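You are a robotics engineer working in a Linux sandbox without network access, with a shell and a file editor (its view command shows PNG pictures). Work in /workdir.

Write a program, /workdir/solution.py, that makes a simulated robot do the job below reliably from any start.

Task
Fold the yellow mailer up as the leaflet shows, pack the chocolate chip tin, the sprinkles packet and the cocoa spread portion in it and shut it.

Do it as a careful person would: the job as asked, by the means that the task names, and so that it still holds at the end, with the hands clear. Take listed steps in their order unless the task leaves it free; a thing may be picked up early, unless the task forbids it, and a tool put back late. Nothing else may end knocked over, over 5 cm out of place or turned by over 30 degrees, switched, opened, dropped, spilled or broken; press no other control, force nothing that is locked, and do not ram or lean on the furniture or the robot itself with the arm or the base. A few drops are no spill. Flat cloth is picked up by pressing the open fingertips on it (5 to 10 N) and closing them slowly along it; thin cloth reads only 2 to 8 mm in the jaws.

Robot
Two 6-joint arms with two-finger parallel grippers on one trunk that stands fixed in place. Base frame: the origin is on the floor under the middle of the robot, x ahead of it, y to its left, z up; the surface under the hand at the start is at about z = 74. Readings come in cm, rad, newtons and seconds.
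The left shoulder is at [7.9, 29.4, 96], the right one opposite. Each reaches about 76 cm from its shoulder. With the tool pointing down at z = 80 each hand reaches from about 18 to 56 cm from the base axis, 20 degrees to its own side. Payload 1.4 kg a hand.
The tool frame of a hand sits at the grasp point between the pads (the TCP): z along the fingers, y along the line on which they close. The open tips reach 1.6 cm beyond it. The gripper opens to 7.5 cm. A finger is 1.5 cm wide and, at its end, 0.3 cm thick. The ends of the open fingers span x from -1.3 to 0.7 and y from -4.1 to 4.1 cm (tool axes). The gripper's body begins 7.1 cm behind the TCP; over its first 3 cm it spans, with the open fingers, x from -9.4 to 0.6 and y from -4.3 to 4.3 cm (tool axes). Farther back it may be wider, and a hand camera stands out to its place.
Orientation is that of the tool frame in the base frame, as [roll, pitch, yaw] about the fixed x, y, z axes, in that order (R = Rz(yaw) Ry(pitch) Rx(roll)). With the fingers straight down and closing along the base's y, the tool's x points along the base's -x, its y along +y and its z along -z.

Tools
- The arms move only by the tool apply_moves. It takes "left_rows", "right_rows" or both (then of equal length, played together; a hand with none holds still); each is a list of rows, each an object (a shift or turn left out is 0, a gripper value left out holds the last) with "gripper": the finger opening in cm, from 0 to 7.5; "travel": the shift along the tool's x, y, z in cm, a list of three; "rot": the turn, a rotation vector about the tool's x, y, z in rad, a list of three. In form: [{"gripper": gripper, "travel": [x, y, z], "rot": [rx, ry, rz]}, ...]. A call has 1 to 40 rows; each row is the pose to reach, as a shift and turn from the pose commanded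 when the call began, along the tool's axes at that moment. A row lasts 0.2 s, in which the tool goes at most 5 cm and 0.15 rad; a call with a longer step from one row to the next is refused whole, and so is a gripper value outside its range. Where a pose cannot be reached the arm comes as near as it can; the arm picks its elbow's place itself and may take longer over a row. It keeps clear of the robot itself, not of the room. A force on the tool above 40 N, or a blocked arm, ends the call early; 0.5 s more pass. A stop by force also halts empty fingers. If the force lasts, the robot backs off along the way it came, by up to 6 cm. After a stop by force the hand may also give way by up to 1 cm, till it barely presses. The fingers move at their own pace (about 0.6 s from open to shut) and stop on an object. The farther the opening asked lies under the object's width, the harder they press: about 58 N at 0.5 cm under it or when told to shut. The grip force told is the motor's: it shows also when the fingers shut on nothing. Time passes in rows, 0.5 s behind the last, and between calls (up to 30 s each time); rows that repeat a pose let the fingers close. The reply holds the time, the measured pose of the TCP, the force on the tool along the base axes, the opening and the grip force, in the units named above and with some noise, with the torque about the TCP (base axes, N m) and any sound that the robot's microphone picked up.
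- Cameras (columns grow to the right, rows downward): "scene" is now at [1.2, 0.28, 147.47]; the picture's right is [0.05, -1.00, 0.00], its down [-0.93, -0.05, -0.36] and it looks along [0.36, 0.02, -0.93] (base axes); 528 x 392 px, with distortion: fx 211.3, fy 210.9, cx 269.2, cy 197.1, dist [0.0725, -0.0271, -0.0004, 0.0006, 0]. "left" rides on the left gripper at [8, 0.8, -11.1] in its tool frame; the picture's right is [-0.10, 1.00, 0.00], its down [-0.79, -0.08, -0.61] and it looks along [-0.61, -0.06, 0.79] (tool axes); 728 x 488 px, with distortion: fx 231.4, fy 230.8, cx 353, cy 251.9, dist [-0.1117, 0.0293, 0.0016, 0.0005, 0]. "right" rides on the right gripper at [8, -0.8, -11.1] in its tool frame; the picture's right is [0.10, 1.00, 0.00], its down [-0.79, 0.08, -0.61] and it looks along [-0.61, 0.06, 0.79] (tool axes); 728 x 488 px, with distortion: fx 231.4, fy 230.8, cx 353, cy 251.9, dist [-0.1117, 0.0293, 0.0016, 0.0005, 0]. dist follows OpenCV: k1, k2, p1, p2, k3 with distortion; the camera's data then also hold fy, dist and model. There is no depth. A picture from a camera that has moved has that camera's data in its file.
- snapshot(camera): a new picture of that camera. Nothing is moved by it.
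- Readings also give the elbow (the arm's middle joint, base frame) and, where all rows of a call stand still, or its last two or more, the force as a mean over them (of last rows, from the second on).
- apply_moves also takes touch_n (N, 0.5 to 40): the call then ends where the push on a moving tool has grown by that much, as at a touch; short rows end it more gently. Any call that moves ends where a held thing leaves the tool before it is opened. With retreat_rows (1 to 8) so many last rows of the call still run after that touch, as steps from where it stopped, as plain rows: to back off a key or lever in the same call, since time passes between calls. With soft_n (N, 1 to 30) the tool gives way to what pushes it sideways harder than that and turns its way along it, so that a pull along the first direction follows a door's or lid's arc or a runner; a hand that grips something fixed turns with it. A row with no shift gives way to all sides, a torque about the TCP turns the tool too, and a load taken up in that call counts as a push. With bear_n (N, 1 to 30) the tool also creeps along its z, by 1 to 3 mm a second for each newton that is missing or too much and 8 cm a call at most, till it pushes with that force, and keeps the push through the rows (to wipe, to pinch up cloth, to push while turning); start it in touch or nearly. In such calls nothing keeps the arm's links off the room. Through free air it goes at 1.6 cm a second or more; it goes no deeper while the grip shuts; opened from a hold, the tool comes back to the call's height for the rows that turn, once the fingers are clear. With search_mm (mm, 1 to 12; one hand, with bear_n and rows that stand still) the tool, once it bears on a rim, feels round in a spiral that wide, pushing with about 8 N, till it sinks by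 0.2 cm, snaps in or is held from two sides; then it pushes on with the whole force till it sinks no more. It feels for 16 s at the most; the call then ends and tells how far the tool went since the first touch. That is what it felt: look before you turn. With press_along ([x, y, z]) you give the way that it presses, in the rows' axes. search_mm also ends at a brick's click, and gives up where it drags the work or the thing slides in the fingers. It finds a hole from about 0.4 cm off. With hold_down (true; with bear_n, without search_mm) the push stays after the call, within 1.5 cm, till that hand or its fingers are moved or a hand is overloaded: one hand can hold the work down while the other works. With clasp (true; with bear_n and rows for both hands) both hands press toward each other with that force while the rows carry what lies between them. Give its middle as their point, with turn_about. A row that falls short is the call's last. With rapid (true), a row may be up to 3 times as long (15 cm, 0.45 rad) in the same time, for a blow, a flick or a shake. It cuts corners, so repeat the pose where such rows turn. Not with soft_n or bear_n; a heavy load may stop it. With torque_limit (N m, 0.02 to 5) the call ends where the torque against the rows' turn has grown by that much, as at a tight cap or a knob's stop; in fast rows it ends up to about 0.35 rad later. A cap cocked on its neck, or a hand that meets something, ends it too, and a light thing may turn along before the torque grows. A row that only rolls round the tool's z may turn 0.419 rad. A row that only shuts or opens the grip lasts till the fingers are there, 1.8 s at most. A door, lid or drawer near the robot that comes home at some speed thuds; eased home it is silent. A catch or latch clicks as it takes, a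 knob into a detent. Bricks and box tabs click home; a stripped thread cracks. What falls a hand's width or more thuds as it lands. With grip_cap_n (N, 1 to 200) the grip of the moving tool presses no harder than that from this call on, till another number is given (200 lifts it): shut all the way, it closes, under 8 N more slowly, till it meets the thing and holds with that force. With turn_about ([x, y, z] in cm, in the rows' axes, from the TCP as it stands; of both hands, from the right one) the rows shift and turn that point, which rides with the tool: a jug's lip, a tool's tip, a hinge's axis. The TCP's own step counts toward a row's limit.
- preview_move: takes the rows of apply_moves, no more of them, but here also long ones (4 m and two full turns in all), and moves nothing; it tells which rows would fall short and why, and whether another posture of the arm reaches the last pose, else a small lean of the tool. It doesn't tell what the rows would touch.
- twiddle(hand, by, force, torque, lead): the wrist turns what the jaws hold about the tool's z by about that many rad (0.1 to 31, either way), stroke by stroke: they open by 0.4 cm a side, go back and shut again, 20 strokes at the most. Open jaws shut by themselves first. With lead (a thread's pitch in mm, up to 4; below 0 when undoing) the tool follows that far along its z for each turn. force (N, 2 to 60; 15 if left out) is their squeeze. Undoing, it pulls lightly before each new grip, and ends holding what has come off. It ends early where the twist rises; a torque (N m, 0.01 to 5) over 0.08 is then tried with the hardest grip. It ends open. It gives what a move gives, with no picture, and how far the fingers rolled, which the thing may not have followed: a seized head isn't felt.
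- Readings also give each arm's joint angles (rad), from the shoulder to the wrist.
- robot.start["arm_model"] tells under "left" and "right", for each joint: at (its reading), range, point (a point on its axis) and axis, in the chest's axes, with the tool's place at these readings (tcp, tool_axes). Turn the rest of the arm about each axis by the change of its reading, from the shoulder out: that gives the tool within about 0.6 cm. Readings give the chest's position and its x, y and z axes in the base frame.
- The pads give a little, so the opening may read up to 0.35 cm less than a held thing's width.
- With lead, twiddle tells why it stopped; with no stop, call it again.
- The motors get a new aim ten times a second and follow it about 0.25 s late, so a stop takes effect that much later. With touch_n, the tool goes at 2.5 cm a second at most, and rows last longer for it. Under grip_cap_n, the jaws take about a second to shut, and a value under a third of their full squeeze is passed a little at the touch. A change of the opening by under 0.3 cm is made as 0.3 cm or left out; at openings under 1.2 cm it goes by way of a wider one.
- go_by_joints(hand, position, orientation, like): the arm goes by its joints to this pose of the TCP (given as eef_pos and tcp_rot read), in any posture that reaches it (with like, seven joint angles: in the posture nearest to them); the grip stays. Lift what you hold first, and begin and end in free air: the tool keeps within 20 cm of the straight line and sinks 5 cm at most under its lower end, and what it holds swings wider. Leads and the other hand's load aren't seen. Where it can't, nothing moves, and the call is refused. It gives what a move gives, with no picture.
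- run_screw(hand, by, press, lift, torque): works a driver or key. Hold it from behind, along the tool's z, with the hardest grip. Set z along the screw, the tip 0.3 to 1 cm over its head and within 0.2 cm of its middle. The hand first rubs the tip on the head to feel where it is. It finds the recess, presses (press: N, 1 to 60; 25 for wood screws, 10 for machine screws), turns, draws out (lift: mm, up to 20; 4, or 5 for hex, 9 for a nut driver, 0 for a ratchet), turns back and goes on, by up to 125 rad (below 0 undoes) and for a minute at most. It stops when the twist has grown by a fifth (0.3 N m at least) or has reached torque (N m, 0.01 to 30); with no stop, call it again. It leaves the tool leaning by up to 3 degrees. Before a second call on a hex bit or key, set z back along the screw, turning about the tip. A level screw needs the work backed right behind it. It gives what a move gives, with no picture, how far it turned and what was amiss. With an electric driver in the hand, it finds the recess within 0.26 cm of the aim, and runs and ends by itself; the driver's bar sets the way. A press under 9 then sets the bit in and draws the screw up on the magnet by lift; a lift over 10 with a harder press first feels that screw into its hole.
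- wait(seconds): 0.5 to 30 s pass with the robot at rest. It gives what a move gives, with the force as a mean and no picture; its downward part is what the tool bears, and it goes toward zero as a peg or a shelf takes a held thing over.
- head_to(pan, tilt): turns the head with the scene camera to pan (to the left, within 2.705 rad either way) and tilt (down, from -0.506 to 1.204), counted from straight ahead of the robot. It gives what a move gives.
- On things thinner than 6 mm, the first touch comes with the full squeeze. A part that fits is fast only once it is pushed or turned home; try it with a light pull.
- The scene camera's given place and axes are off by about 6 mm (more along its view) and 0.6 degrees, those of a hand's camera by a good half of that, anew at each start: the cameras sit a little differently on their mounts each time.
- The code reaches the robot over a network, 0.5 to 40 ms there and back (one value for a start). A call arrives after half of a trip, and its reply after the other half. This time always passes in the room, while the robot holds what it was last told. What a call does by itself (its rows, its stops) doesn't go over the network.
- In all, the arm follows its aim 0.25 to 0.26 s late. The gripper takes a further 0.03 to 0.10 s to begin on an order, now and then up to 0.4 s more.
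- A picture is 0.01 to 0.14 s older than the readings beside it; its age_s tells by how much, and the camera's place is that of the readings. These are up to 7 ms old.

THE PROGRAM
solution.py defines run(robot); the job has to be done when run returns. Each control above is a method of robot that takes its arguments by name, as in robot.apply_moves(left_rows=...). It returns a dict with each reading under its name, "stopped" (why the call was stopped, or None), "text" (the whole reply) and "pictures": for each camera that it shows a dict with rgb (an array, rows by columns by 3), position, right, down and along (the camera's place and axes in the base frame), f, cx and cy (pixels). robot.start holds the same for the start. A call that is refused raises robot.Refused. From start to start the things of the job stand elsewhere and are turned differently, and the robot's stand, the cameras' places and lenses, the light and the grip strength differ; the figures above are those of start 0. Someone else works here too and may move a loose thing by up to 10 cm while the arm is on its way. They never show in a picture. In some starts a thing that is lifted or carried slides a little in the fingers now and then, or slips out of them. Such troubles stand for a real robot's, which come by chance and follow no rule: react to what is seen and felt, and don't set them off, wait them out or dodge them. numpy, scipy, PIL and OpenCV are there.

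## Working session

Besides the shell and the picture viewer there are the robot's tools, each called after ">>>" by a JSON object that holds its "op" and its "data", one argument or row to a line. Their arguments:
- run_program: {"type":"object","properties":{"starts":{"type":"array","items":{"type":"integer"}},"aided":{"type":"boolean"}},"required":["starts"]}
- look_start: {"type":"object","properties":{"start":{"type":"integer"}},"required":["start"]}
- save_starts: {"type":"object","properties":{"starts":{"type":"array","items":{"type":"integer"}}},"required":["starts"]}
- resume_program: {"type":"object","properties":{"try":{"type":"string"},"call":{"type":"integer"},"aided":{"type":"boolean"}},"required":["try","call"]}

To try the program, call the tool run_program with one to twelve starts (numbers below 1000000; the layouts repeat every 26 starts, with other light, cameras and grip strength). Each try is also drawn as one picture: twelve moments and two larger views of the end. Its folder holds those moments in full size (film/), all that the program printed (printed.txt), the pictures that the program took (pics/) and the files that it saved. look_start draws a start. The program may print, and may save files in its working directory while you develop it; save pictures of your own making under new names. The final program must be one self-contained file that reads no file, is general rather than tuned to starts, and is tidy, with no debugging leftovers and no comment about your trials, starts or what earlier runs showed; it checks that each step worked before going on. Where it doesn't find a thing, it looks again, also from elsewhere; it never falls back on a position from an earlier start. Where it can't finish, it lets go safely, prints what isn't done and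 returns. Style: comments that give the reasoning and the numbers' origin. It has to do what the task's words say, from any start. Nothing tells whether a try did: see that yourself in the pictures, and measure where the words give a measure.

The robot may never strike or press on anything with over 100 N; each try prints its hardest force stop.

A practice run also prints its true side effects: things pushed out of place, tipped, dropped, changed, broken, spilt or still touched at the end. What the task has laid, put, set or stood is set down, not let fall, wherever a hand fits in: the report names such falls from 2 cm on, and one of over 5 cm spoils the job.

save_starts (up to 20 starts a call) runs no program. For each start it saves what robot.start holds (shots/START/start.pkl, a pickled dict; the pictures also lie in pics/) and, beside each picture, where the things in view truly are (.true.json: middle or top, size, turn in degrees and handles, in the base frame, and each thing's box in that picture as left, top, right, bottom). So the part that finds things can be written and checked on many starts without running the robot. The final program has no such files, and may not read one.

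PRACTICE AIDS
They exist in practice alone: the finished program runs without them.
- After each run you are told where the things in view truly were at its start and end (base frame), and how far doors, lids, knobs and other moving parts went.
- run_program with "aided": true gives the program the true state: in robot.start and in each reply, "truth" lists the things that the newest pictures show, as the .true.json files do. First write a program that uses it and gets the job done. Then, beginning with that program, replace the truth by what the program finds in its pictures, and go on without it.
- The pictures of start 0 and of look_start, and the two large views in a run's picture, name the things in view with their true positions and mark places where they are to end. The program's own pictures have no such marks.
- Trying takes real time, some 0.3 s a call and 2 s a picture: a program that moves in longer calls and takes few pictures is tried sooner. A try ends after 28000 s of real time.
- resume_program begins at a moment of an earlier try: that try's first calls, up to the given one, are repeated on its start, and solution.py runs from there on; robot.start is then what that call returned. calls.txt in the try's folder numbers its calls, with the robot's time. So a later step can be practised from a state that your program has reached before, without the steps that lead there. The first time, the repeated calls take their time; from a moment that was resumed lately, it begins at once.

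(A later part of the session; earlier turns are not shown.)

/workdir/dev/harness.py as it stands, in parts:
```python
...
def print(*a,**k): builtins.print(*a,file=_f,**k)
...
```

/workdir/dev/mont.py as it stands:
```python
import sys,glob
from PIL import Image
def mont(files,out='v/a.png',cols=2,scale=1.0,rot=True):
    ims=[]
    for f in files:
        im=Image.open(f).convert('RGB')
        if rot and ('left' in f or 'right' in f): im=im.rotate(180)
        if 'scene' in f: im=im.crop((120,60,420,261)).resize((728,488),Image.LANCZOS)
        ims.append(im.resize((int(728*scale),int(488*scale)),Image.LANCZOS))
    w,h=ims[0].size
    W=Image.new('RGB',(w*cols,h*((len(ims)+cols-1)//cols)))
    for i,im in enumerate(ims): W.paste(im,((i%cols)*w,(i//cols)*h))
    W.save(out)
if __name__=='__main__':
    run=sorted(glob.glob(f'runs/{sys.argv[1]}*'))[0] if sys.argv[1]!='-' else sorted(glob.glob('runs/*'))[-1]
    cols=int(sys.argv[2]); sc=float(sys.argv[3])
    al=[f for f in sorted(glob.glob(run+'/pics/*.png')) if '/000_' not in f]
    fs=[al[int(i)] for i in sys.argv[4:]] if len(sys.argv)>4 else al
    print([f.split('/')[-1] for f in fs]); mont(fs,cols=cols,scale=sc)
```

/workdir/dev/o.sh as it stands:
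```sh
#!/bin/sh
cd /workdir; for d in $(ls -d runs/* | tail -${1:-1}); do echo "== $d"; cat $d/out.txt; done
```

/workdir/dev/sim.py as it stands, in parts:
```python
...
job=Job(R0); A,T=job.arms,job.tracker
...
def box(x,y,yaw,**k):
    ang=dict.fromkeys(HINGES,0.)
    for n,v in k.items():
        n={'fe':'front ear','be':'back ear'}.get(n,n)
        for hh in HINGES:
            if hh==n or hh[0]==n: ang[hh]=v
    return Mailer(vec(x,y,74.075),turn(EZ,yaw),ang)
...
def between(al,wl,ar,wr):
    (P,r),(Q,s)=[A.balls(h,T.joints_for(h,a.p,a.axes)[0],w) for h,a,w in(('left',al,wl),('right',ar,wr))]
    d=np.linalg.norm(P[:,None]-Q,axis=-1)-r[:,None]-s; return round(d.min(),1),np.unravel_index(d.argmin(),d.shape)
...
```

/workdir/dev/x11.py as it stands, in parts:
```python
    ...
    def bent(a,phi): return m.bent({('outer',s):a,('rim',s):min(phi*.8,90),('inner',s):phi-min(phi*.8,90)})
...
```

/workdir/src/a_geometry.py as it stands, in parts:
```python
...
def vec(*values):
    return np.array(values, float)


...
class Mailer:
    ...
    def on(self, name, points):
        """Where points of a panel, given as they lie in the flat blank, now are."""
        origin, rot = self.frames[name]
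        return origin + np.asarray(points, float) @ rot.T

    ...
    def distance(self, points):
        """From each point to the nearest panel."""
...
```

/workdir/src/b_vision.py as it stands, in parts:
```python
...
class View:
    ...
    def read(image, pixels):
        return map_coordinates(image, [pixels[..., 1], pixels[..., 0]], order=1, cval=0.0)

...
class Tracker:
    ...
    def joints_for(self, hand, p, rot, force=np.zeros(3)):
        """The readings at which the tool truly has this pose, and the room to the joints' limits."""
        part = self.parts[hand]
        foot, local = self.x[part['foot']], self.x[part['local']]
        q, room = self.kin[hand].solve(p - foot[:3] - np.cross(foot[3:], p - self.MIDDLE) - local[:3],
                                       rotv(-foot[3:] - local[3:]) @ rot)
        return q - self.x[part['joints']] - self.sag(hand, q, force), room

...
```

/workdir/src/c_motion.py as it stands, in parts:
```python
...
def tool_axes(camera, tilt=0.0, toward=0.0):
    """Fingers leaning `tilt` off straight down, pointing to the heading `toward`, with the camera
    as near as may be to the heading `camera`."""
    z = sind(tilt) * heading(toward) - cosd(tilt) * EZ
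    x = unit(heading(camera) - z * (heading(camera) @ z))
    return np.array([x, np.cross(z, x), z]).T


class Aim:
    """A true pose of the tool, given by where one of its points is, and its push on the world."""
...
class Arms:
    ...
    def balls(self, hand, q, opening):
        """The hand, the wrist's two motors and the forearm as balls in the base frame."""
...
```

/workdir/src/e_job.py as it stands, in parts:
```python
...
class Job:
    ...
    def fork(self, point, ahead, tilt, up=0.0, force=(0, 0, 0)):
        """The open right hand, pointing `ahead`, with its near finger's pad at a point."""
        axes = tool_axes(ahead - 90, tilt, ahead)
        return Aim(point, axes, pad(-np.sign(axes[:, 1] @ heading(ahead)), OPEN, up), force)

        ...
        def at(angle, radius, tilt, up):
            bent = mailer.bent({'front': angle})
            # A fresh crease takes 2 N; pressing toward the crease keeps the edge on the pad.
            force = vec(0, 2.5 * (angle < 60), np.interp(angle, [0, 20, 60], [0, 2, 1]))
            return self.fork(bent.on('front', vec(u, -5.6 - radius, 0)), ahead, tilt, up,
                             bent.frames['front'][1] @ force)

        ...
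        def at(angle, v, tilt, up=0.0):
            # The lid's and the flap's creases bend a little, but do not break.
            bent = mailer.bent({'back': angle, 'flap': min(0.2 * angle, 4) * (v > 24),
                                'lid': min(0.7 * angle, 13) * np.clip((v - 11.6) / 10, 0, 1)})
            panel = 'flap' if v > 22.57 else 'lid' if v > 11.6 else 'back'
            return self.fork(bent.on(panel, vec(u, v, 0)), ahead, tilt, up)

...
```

>>> {"op": "run_program", "data": {
  "starts": [6,14,9],
  "aided": true
}}

```text
start 6: the program ran to its end; ended at 253 s after 106 calls; force stops 0; side effects: none; picture: runs/040_start6/film.png
truly, at the start (base frame, cm): yellow mailer middle [46.2, 19.1, 74.1], turned -93.0 degrees; chocolate chip tin middle [41.1, -17.7, 75.1], turned -37.0 degrees; yellow mailer inside top [46.6, 19.1, 74.2], turned -93.0 degrees; sprinkles packet middle [53.4, -8.6, 75.0], turned 103.0 degrees; cocoa spread portion middle [54.7, 49.7, 74.9], turned 1.0 degrees; yellow mailer right front ear middle [37.1, 7.8, 74.1], turned to -0.0 degrees (shut 90.0, open 0.0); yellow mailer left front ear middle [38.5, 31.4, 74.1], turned to -0.0 degrees (shut 90.0, open 0.0); yellow mailer right inner wall middle [45.1, 0.1, 74.1], turned to 0.0 degrees (shut 90.0, open 0.0); yellow mailer right wall top middle [45.3, 3.3, 74.1], turned to 0.0 degrees (shut 90.0, open 0.0); yellow mailer front wall middle [37.7, 19.6, 74.1], turned to 0.0 degrees (shut 90.0, open 0.0); yellow mailer right outer wall middle [45.5, 6.5, 74.1], turned to -0.0 degrees (shut 90.0, open 0.0); yellow mailer left outer wall middle [47.0, 31.7, 74.1], turned to -0.0 degrees (shut 90.0, open 0.0); yellow mailer left wall top middle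 [47.1, 34.9, 74.1], turned to 0.0 degrees (shut 90.0, open 0.0); yellow mailer left inner wall middle [47.3, 38.1, 74.1], turned to 0.0 degrees (shut 90.0, open 0.0); yellow mailer left back ear middle [55.3, 30.4, 74.1], turned to 0.0 degrees (shut 90.0, open 0.0); yellow mailer right back ear middle [54.0, 6.8, 74.1], turned to 0.0 degrees (shut 90.0, open 0.0)
truly, at the end (base frame, cm): yellow mailer middle [42.1, 0.1, 74.1], turned -91.0 degrees; chocolate chip tin middle [38.0, -24.9, 75.1], turned -66.0 degrees; yellow mailer inside top [42.5, 0.1, 74.2], turned -91.0 degrees; sprinkles packet middle [43.0, -25.6, 75.0], turned -168.0 degrees; cocoa spread portion middle [54.7, 49.7, 74.9], turned 1.0 degrees; yellow mailer right inner wall middle [41.8, -18.9, 74.1], turned to 0.2 degrees (shut 90.0, open 0.0); yellow mailer left inner wall middle [42.4, 19.1, 74.1], turned to 0.0 degrees (shut 90.0, open 0.0); yellow mailer right wall top middle [41.9, -15.7, 74.1], turned to -0.2 degrees (shut 90.0, open 0.0); yellow mailer right front ear middle [36.0, -11.6, 76.9], turned to -0.9 degrees (shut 90.0, open 0.0); yellow mailer left front ear middle [36.3, 12.0, 76.9], turned to -0.9 degrees (shut 90.0, open 0.0); yellow mailer right lid wing middle [50.1, -11.0, 85.4], turned to 0.2 degrees (shut 90.0, open 0.0); yellow mailer left wall top middle [42.3, 15.9, 74.1], turned to -0.0 degrees (shut 90.0, open 0.0); yellow mailer left lid wing middle [50.4, 11.0, 85.5], turned to 1.0 degrees (shut 90.0, open 0.0); yellow mailer right outer wall middle [41.9, -12.5, 74.1], turned to 0.0 degrees (shut 90.0, open 0.0); yellow mailer right back ear middle [48.2, -11.8, 76.9], turned to -0.9 degrees (shut 90.0, open 0.0); yellow mailer left outer wall middle [42.3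, 12.7, 74.1], turned to 0.2 degrees (shut 90.0, open 0.0)
truly, parts that move: yellow mailer right front ear turns from 90 (shut) to 0 (open) degrees: -0 at the start, -4.8 to -0 on the way, -0.9 at the end; yellow mailer left front ear turns from 90 (shut) to 0 (open) degrees: -0 at the start, -4.8 to -0 on the way, -0.9 at the end; yellow mailer right inner wall turns from 90 (shut) to 0 (open) degrees: 0 at the start, 0 to 0.2 on the way, 0.2 at the end; yellow mailer right wall top turns from 90 (shut) to 0 (open) degrees: 0 at the start, -0.2 to 0 on the way, -0.2 at the end; yellow mailer front wall turns from 90 (shut) to 0 (open) degrees: 0 at the start, 0 to 140.1 on the way, 83.1 at the end; yellow mailer right outer wall turns from 90 (shut) to 0 (open) degrees: -0 at the start, -0.1 to 1.4 on the way, 0 at the end; yellow mailer left outer wall turns from 90 (shut) to 0 (open) degrees: -0 at the start, -0.1 to 0.7 on the way, 0.2 at the end; yellow mailer left wall top turns from 90 (shut) to 0 (open) degrees: 0 at the start, 0 to 0.1 on the way, -0 at the end

start 14: the program ran to its end; ended at 151 s after 61 calls; force stops 0; side effects: tb box right inner is still touched; picture: runs/040_start14/film.png
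truly, at the start (base frame, cm): yellow mailer middle [41.3, 7.1, 74.1], turned -93.0 degrees; chocolate chip tin middle [46.7, -20.6, 75.1], turned -16.0 degrees; yellow mailer inside top [41.7, 7.0, 74.2], turned -93.0 degrees; sprinkles packet middle [63.5, -26.5, 75.0], turned 45.0 degrees; cocoa spread portion middle [65.9, 34.0, 74.9], turned 125.0 degrees; yellow mailer left front ear middle [33.4, 19.2, 74.1], turned to -0.0 degrees (shut 90.0, open 0.0); yellow mailer left outer wall middle [41.9, 19.6, 74.1], turned to -0.0 degrees (shut 90.0, open 0.0); yellow mailer left wall top middle [42.0, 22.9, 74.1], turned to 0.0 degrees (shut 90.0, open 0.0); yellow mailer left inner wall middle [42.2, 26.1, 74.1], turned to 0.0 degrees (shut 90.0, open 0.0); yellow mailer front wall middle [32.8, 7.4, 74.1], turned to 0.0 degrees (shut 90.0, open 0.0); yellow mailer right front ear middle [32.4, -4.4, 74.1], turned to -0.0 degrees (shut 90.0, open 0.0); yellow mailer right inner wall middle [40.5, -11.9, 74.1], turned to 0.0 degrees (shut 90.0, open 0.0); yellow mailer right wall top middle [40.6, -8.8, 74.1], turned to 0.0 degrees (shut 90.0, open 0.0); yellow mailer right outer wall middle [40.8, -5.5, 74.1], turned to -0.0 degrees (shut 90.0, open 0.0); yellow mailer left back ear middle [50.3, 18.5, 74.1], turned to 0.0 degrees (shut 90.0, open 0.0); yellow mailer back wall middle [49.9, 6.7, 74.1], turned to -0.0 degrees (shut 90.0, open 0.0)
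truly, at the end (base frame, cm): yellow mailer middle [50.7, 3.0, 74.1], turned 89.0 degrees; yellow mailer inside top [50.3, 3.1, 74.2], turned 89.0 degrees; sprinkles packet middle [63.5, -26.5, 75.0], turned 45.0 degrees; cocoa spread portion middle [65.9, 34.0, 74.9], turned 125.0 degrees; yellow mailer right inner wall middle [50.9, 22.1, 74.1], turned to 0.1 degrees (shut 90.0, open 0.0); yellow mailer right wall top middle [50.8, 18.9, 74.1], turned to -0.1 degrees (shut 90.0, open 0.0); yellow mailer right outer wall middle [50.8, 15.6, 74.1], turned to -0.0 degrees (shut 90.0, open 0.0); yellow mailer tuck flap middle [25.4, 3.3, 74.1], turned to 0.0 degrees (shut 90.0, open 0.0); yellow mailer right back ear middle [42.4, 15.0, 74.1], turned to 0.6 degrees (shut 90.0, open 0.0); yellow mailer lid middle [33.6, 3.2, 74.1], turned to 0.2 degrees (shut 90.0, open 0.0); yellow mailer right front ear middle [56.7, 14.8, 76.9], turned to -0.8 degrees (shut 90.0, open 0.0); yellow mailer right lid wing middle [33.5, 14.3, 74.1], turned to 0.4 degrees (shut 90.0, open 0.0); yellow mailer left lid wing middle [33.3, -7.7, 74.2], turned to 1.2 degrees (shut 90.0, open 0.0); yellow mailer back wall middle [42.0, 3.1, 74.1], turned to -0.0 degrees (shut 90.0, open 0.0); yellow mailer front wall middle [56.6, 3.0, 77.1], turned to 83.5 degrees (shut 90.0, open 0.0); yellow mailer left back ear middle [42.1, -8.7, 74.1], turned to 0.7 degrees (shut 90.0, open 0.0)
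truly, parts that move: yellow mailer left front ear turns from 90 (shut) to 0 (open) degrees: -0 at the start, -6 to -0 on the way, -0.8 at the end; yellow mailer left outer wall turns from 90 (shut) to 0 (open) degrees: -0 at the start, -0 to 0.4 on the way, 0.4 at the end; yellow mailer left wall top turns from 90 (shut) to 0 (open) degrees: 0 at the start, 0 to 0.2 on the way, 0.2 at the end; yellow mailer left inner wall turns from 90 (shut) to 0 (open) degrees: 0 at the start, 0 to 0.3 on the way, 0.3 at the end; yellow mailer front wall turns from 90 (shut) to 0 (open) degrees: 0 at the start, 0 to 140.7 on the way, 83.5 at the end; yellow mailer right front ear turns from 90 (shut) to 0 (open) degrees: -0 at the start, -6 to -0 on the way, -0.8 at the end; yellow mailer right inner wall turns from 90 (shut) to 0 (open) degrees: 0 at the start, 0 to 0.2 on the way, 0.1 at the end; yellow mailer right wall top turns from 90 (shut) to 0 (open) degrees: 0 at the start, -0.1 to 0.1 on the way, -0.1 at the end

start 9: the program ran to its end; ended at 212 s after 96 calls; force stops 0; side effects: none; picture: runs/040_start9/film.png
truly, at the start (base frame, cm): yellow mailer middle [53.5, 5.2, 74.1], turned 39.0 degrees; chocolate chip tin middle [64.8, -13.2, 75.1], turned 2.0 degrees; yellow mailer inside top [53.2, 5.5, 74.2], turned 39.0 degrees; sprinkles packet middle [47.8, -22.1, 75.0], turned -26.0 degrees; cocoa spread portion middle [61.6, 29.9, 74.9], turned -148.0 degrees; yellow mailer left lid wing middle [34.0, 11.6, 74.1], turned to 0.0 degrees (shut 90.0, open 0.0); yellow mailer lid middle [42.6, 18.4, 74.1], turned to -0.0 degrees (shut 90.0, open 0.0); yellow mailer tuck flap middle [37.5, 24.8, 74.1], turned to 0.0 degrees (shut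 90.0, open 0.0); yellow mailer left inner wall middle [38.7, -6.8, 74.1], turned to -0.0 degrees (shut 90.0, open 0.0); yellow mailer back wall middle [48.0, 11.9, 74.1], turned to -0.0 degrees (shut 90.0, open 0.0); yellow mailer left wall top middle [41.2, -4.8, 74.1], turned to -0.0 degrees (shut 90.0, open 0.0); yellow mailer left back ear middle [39.0, 4.2, 74.1], turned to 0.0 degrees (shut 90.0, open 0.0); yellow mailer left front ear middle [49.6, -8.8, 74.1], turned to -0.0 degrees (shut 90.0, open 0.0); yellow mailer left outer wall middle [43.7, -2.8, 74.1], turned to -0.0 degrees (shut 90.0, open 0.0); yellow mailer right lid wing middle [51.1, 25.5, 74.1], turned to 0.0 degrees (shut 90.0, open 0.0); yellow mailer right back ear middle [57.3, 19.2, 74.1], turned to 0.0 degrees (shut 90.0, open 0.0)
truly, at the end (base frame, cm): yellow mailer middle [49.7, -0.3, 74.1], turned -85.0 degrees; chocolate chip tin middle [64.3, -23.4, 75.1], turned 50.0 degrees; yellow mailer inside top [50.1, -0.2, 74.2], turned -85.0 degrees; sprinkles packet middle [42.7, -24.6, 75.0], turned 21.0 degrees; cocoa spread portion middle [61.6, 29.9, 74.9], turned -148.0 degrees; yellow mailer back wall middle [58.3, 0.5, 74.1], turned to 0.1 degrees (shut 90.0, open 0.0); yellow mailer left back ear middle [57.1, 12.2, 74.1], turned to 0.8 degrees (shut 90.0, open 0.0); yellow mailer lid middle [66.7, 1.2, 74.1], turned to -0.2 degrees (shut 90.0, open 0.0); yellow mailer left outer wall middle [48.6, 12.3, 74.1], turned to 0.0 degrees (shut 90.0, open 0.0); yellow mailer left lid wing middle [65.9, 12.2, 74.1], turned to 0.9 degrees (shut 90.0, open 0.0); yellow mailer left wall top middle [48.3, 15.5, 74.1], turned to -0.0 degrees (shut 90.0, open 0.0); yellow mailer front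 wall middle [41.6, -1.0, 75.7], turned to 32.8 degrees (shut 90.0, open 0.0); yellow mailer right back ear middle [59.1, -11.3, 74.1], turned to 0.1 degrees (shut 90.0, open 0.0); yellow mailer left front ear middle [40.7, 10.8, 75.6], turned to 0.3 degrees (shut 90.0, open 0.0); yellow mailer left inner wall middle [48.1, 18.7, 74.1], turned to 0.1 degrees (shut 90.0, open 0.0); yellow mailer right outer wall middle [50.8, -12.8, 74.1], turned to 0.4 degrees (shut 90.0, open 0.0)
truly, parts that move: yellow mailer left lid wing turns from 90 (shut) to 0 (open) degrees: 0 at the start, 0 to 0.9 on the way, 0.9 at the end; yellow mailer lid turns from 90 (shut) to 0 (open) degrees: -0 at the start, -0.2 to 0.1 on the way, -0.2 at the end; yellow mailer tuck flap turns from 90 (shut) to 0 (open) degrees: 0 at the start, 0 to 0 on the way, 0 at the end; yellow mailer left inner wall turns from 90 (shut) to 0 (open) degrees: -0 at the start, -0 to 0.1 on the way, 0.1 at the end; yellow mailer back wall turns from 90 (shut) to 0 (open) degrees: -0 at the start, -0.2 to 0.1 on the way, 0.1 at the end; yellow mailer left wall top turns from 90 (shut) to 0 (open) degrees: -0 at the start, -0 to -0 on the way, -0 at the end; yellow mailer left back ear turns from 90 (shut) to 0 (open) degrees: 0 at the start, 0 to 0.8 on the way, 0.8 at the end; yellow mailer left front ear turns from 90 (shut) to 0 (open) degrees: -0 at the start, -0 to 0.3 on the way, 0.3 at the end
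```

```bash
cd /workdir && sh dev/o.sh 3
```

```text
== runs/040_start14
#17 t49 bring_blank -90 est [39.5   0.93] -91.0  | ([39.6, 0.5, 74.1], -91.0, 0) 
#17 t49 KEEP flat | ([39.6, 0.5, 74.1], -91.0, 0) 
#29 t80 held r uvz [5.14 1.05 3.97] err [-0.8  -0.13  0.23] F [-5 -2  5] w 7.5 | ([40.0, 0.5, 74.1], -90.0, 0) fe-=-6 front=141 fe+=-6
#31 t86 fold_front est [39.44  0.96] -91.0 front=83 | ([39.7, 0.3, 74.1], -90.0, 0) front=83
#56 t134 carry 90 -1 est [50.58  3.59] 89.9 front=84 | ([50.7, 3.0, 74.1], 89.0, 0) front=84
#56 t134 KEEP O2 | ([50.7, 3.0, 74.1], 89.0, 0) front=84
   ! 61 None ["right hand out of reach, approached as far as the arm can: row 2 (row 2: the arm would meet the robot's body; short by 0.9 cm and 0.017 rad)"]
    x=f(*a,**k); est(job,n,*[y for y in a if isinstance(y,(str,int))]); return x
  File "solution.py", line 1057, in fold_back
    self.fork_under(lambda mailer: mailer.on('flap', vec(u, 28.08, 0)), ahead)
  File "solution.py", line 1023, in fork_under
    self.arms.move({'right': [self.fork(point + z * EZ, ahead, 20, 1.2) for z in (2, 0)]}, step=1)
  File "solution.py", line 717, in move
    self.play(rows, jaws, options)
  File "solution.py", line 752, in play
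    raise Failed(self.reply['stopped'] or 'an arm fell short of its path')
<run_path>.Failed: an arm fell short of its path

#61 t151 end | ([50.7, 3.0, 74.1], 89.0, 0) front=84
== runs/040_start6
#21 t61 bring_blank -90 est [44.52  0.38] -89.6  | ([44.6, 0.5, 74.1], -90.0, 0) 
#21 t61 KEEP flat | ([44.6, 0.5, 74.1], -90.0, 0) 
#33 t91 held r uvz [5.16 0.9  3.84] err [-0.94 -0.17  0.1 ] F [-6 -4  5] w 7.49 | ([44.9, 0.6, 74.1], -88.0, 0) fe+=-5 fe-=-5 front=140
#35 t97 fold_front est [44.5   0.38] -89.7 front=83 | ([44.9, 0.4, 74.1], -89.0, 0) front=83
#62 t146 carry 90 -1 est [50.91  4.07] 90.2 front=84 | ([50.9, 4.1, 74.1], 90.0, 0) front=83
#62 t146 KEEP O2 | ([50.9, 4.1, 74.1], 90.0, 0) front=83
#76 t191 held r uvz [ 2.9  -2.02  6.39] err [0.39 0.89 1.98] F [-4 -3  3] w 7.46 | ([50.9, 4.1, 74.1], 90.0, 0) front=83 be-=-7 be+=-7 back=144 lid=2
#78 t196 fold_back est [50.9   4.07] 90.1 front=84 back=84 | ([50.9, 4.1, 74.1], 90.0, 0) front=83 back=84
#81 t204 KEEP back | ([50.9, 4.1, 74.1], 90.0, 0) front=83 back=84
#104 t247 carry -90 1 est [42.15  0.04] -90.8 front=84 back=82 lid=4 | ([42.1, 0.1, 74.1], -91.0, 0) front=83 back=77
#106 t253 KEEP O1 | ([42.1, 0.1, 74.1], -91.0, 0) front=83? back=77?
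#106 t253 end | ([42.1, 0.1, 74.1], -91.0, 0) front=83? back=77?
== runs/040_start9
#29 t88 bring_blank -90 est [48.96 -0.3 ] -86.7  | ([49.2, -0.4, 74.1], -87.0, 0) 
#29 t88 KEEP flat | ([49.2, -0.4, 74.1], -87.0, 0) 
#40 t118 held r uvz [ 5.56 -1.04  2.63] err [-2.86 -0.73 -1.12] F [-9 -3  5] w 7.49 | ([49.9, -0.1, 74.1], -85.0, 0) front=62
#42 t124 fold_front est [48.94 -0.44] -86.6 front=83 | ([49.7, -0.3, 74.1], -85.0, 0) front=33
Traceback (most recent call last):
  File "solution.py", line 1233, in run
    try: trial(job)
  File "solution.py", line 1245, in trial
    job.carry(vec(51,4,0),90,-1); keep(job,'O2')
  File "solution.py", line 1228, in g
    x=f(*a,**k); est(job,n,*[y for y in a if isinstance(y,(str,int))]); return x
  File "solution.py", line 995, in carry
    raise Failed('the blank could not be carried into place')
<run_path>.Failed: the blank could not be carried into place

#96 t212 end | ([49.7, -0.3, 74.1], -85.0, 0) front=33
```

```bash
cd /workdir && ls runs/040_start9/pics/*.png | xargs -n1 basename | tr '\n' ' '; sed -n 30,42p runs/040_start9/calls.txt; python3 - <<'E'
import sys; sys.path.insert(0,'dev')
from mont import mont; import glob
fs=[f for f in sorted(glob.glob('runs/040_start9/pics/*right.png'))][3:6]; sc=[f for f in sorted(glob.glob('runs/040_start9/pics/*scene.png')) if f>fs[-1]][:1]
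print(fs,sc); mont(fs+sc,cols=2,scale=.9)
E
```

```text
000_left.png 000_right.png 000_scene.png 002_scene.png 004_left.png 007_left.png 011_right.png 014_right.png 017_scene.png 022_scene.png 027_scene.png 032_scene.png 037_scene.png 042_right.png 046_right.png 051_right.png 052_scene.png 057_left.png 058_scene.png 060_left.png 069_left.png 070_scene.png 074_left.png 081_left.png 082_scene.png 084_left.png 093_left.png 094_scene.png 096_left.png 103_left.png 104_scene.png 106_left.png 115_left.png 116_scene.png 30 92.0 s apply_moves
31 94.6 s apply_moves
32 99.0 s apply_moves
33 99.0 s snapshot
34 101.6 s apply_moves
35 102.5 s apply_moves
36 102.5 s snapshot
37 107.5 s apply_moves
38 118.0 s wait
39 118.0 s snapshot
40 118.1 s snapshot
41 121.0 s apply_moves
42 123.6 s apply_moves
['runs/040_start9/pics/042_right.png', 'runs/040_start9/pics/046_right.png', 'runs/040_start9/pics/051_right.png'] ['runs/040_start9/pics/052_scene.png']
```

View /workdir/v/a.png

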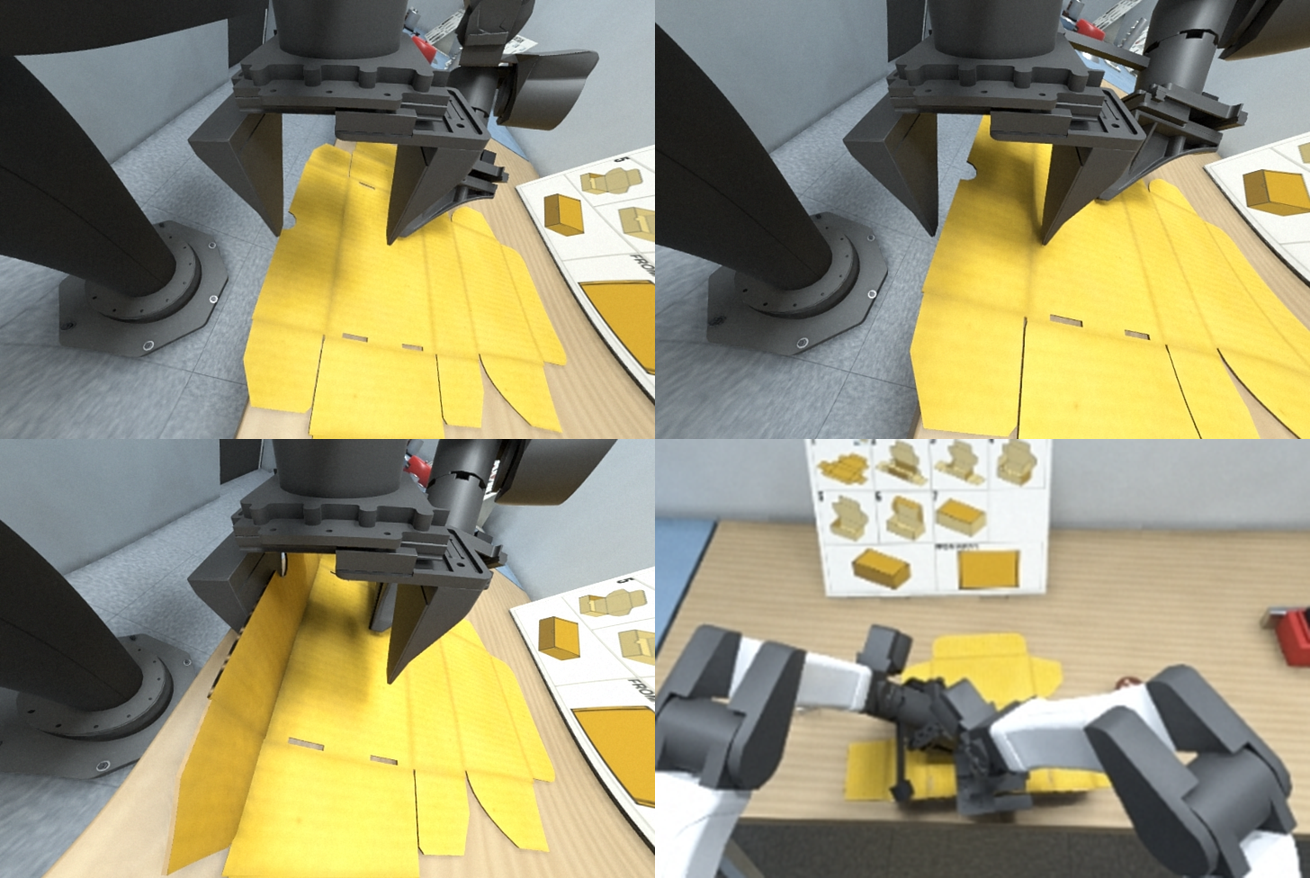

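```bash
cd /workdir && cat > dev/t15.py <<'E'
exec(open('dev/sim.py').read())
import itertools
def fr(m,angle,radius,tilt,up,u=5): return job.fork(m.bent({'front':angle}).on('front',vec(u,-5.6-radius,0)),0,tilt,up)
for X in (34.3,49.3):
  m=box(X,0,-90); res=[]
  P=[fr(m,0,5.5,20,1.2),fr(m,55,5.5,20,1.2),fr(m,90,4.6,30,0),fr(m,150,4.6,30,0)]
  for cam,tilt,to,u,v in [(180,48,-75,-2.5,2.2)]+list(itertools.product((120,135,150,165,180),(35,42,48),(-60,-75,-90),(-2.5,),(2.2,))):
    R=tool_axes(cam,tilt,to); a=Aim(m.at(u,v,.1),R); q,room=T.joints_for('left',a.p,a.axes); B,r=A.balls('left',q,.7)
    g=min(((m.bent({'front':f}).distance(B)-r)[16:]).min() for f in (0,45,60,75,90,110,142))
    res.append((round(float(g),1),float(min(between(a,.7,p,7.5)[0] for p in P)),round(room,2),cam,tilt,to,u,v))
  print(X,res[0]); res=[r for r in res if r[2]>.15]; res.sort(key=lambda r:-min(r[0],r[1]-1)); [print('  ',r) for r in res[:6]]
for x in (22.5,23.2):
  for tilt in (20,15,10):
    for y in (5,-5):
      a=job.fork(vec(x-.5,y,74),0,tilt,1.2); q,room=T.joints_for('right',a.p,a.axes); B,r=A.balls('right',q,7.5); d=np.hypot(np.maximum(B[:,0]-16.3,0),np.maximum(B[:,2]-86,0))-r; print(x,tilt,y,round(room,2),d.min().round(1),d.argmin(),B[d.argmin()])
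E
python3 dev/t15.py | sed 's/np.float64//g'
```

```text
34.3 (0.7, 3.7, (0.83), 180, 48, -75, -2.5, 2.2)
   (2.6, 3.5, (0.88), 180, 42, -90, -2.5, 2.2)
   (1.7, 3.2, (0.88), 165, 42, -90, -2.5, 2.2)
   (1.6, 4.4, (0.77), 180, 48, -90, -2.5, 2.2)
   (3.0, 2.5, (0.99), 180, 35, -90, -2.5, 2.2)
   (1.3, 2.8, (0.89), 150, 42, -90, -2.5, 2.2)
   (1.3, 4.1, (0.78), 165, 48, -90, -2.5, 2.2)
49.3 (0.7, 3.7, (0.85), 180, 48, -75, -2.5, 2.2)
   (2.6, 3.5, 0.57, 180, 42, -90, -2.5, 2.2)
   (1.7, 3.2, 0.56, 165, 42, -90, -2.5, 2.2)
   (1.6, 4.4, 0.69, 180, 48, -90, -2.5, 2.2)
   (3.0, 2.5, 0.4, 180, 35, -90, -2.5, 2.2)
   (1.3, 2.8, 0.59, 150, 42, -90, -2.5, 2.2)
   (1.3, 4.1, 0.7, 165, 48, -90, -2.5, 2.2)
22.5 20 5 0.99 0.3 24 [18.45 12.9  81.12]
22.5 20 -5 0.89 0.3 24 [18.45  2.9  81.12]
22.5 15 5 0.95 1.0 24 [19.08 12.9  81.4 ]
22.5 15 -5 0.93 1.0 24 [19.08  2.9  81.4 ]
22.5 10 5 0.89 1.6 24 [19.73 12.9  81.62]
22.5 10 -5 0.98 1.6 24 [19.74  2.9  81.62]
23.2 20 5 0.99 1.0 24 [19.15 12.9  81.12]
23.2 20 -5 0.9 1.0 24 [19.15  2.9  81.12]
23.2 15 5 0.94 1.7 24 [19.78 12.9  81.4 ]
23.2 15 -5 0.94 1.7 24 [19.78  2.9  81.4 ]
23.2 10 5 0.89 2.3 24 [20.43 12.9  81.62]
23.2 10 -5 0.99 2.3 24 [20.44  2.9  81.62]
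```

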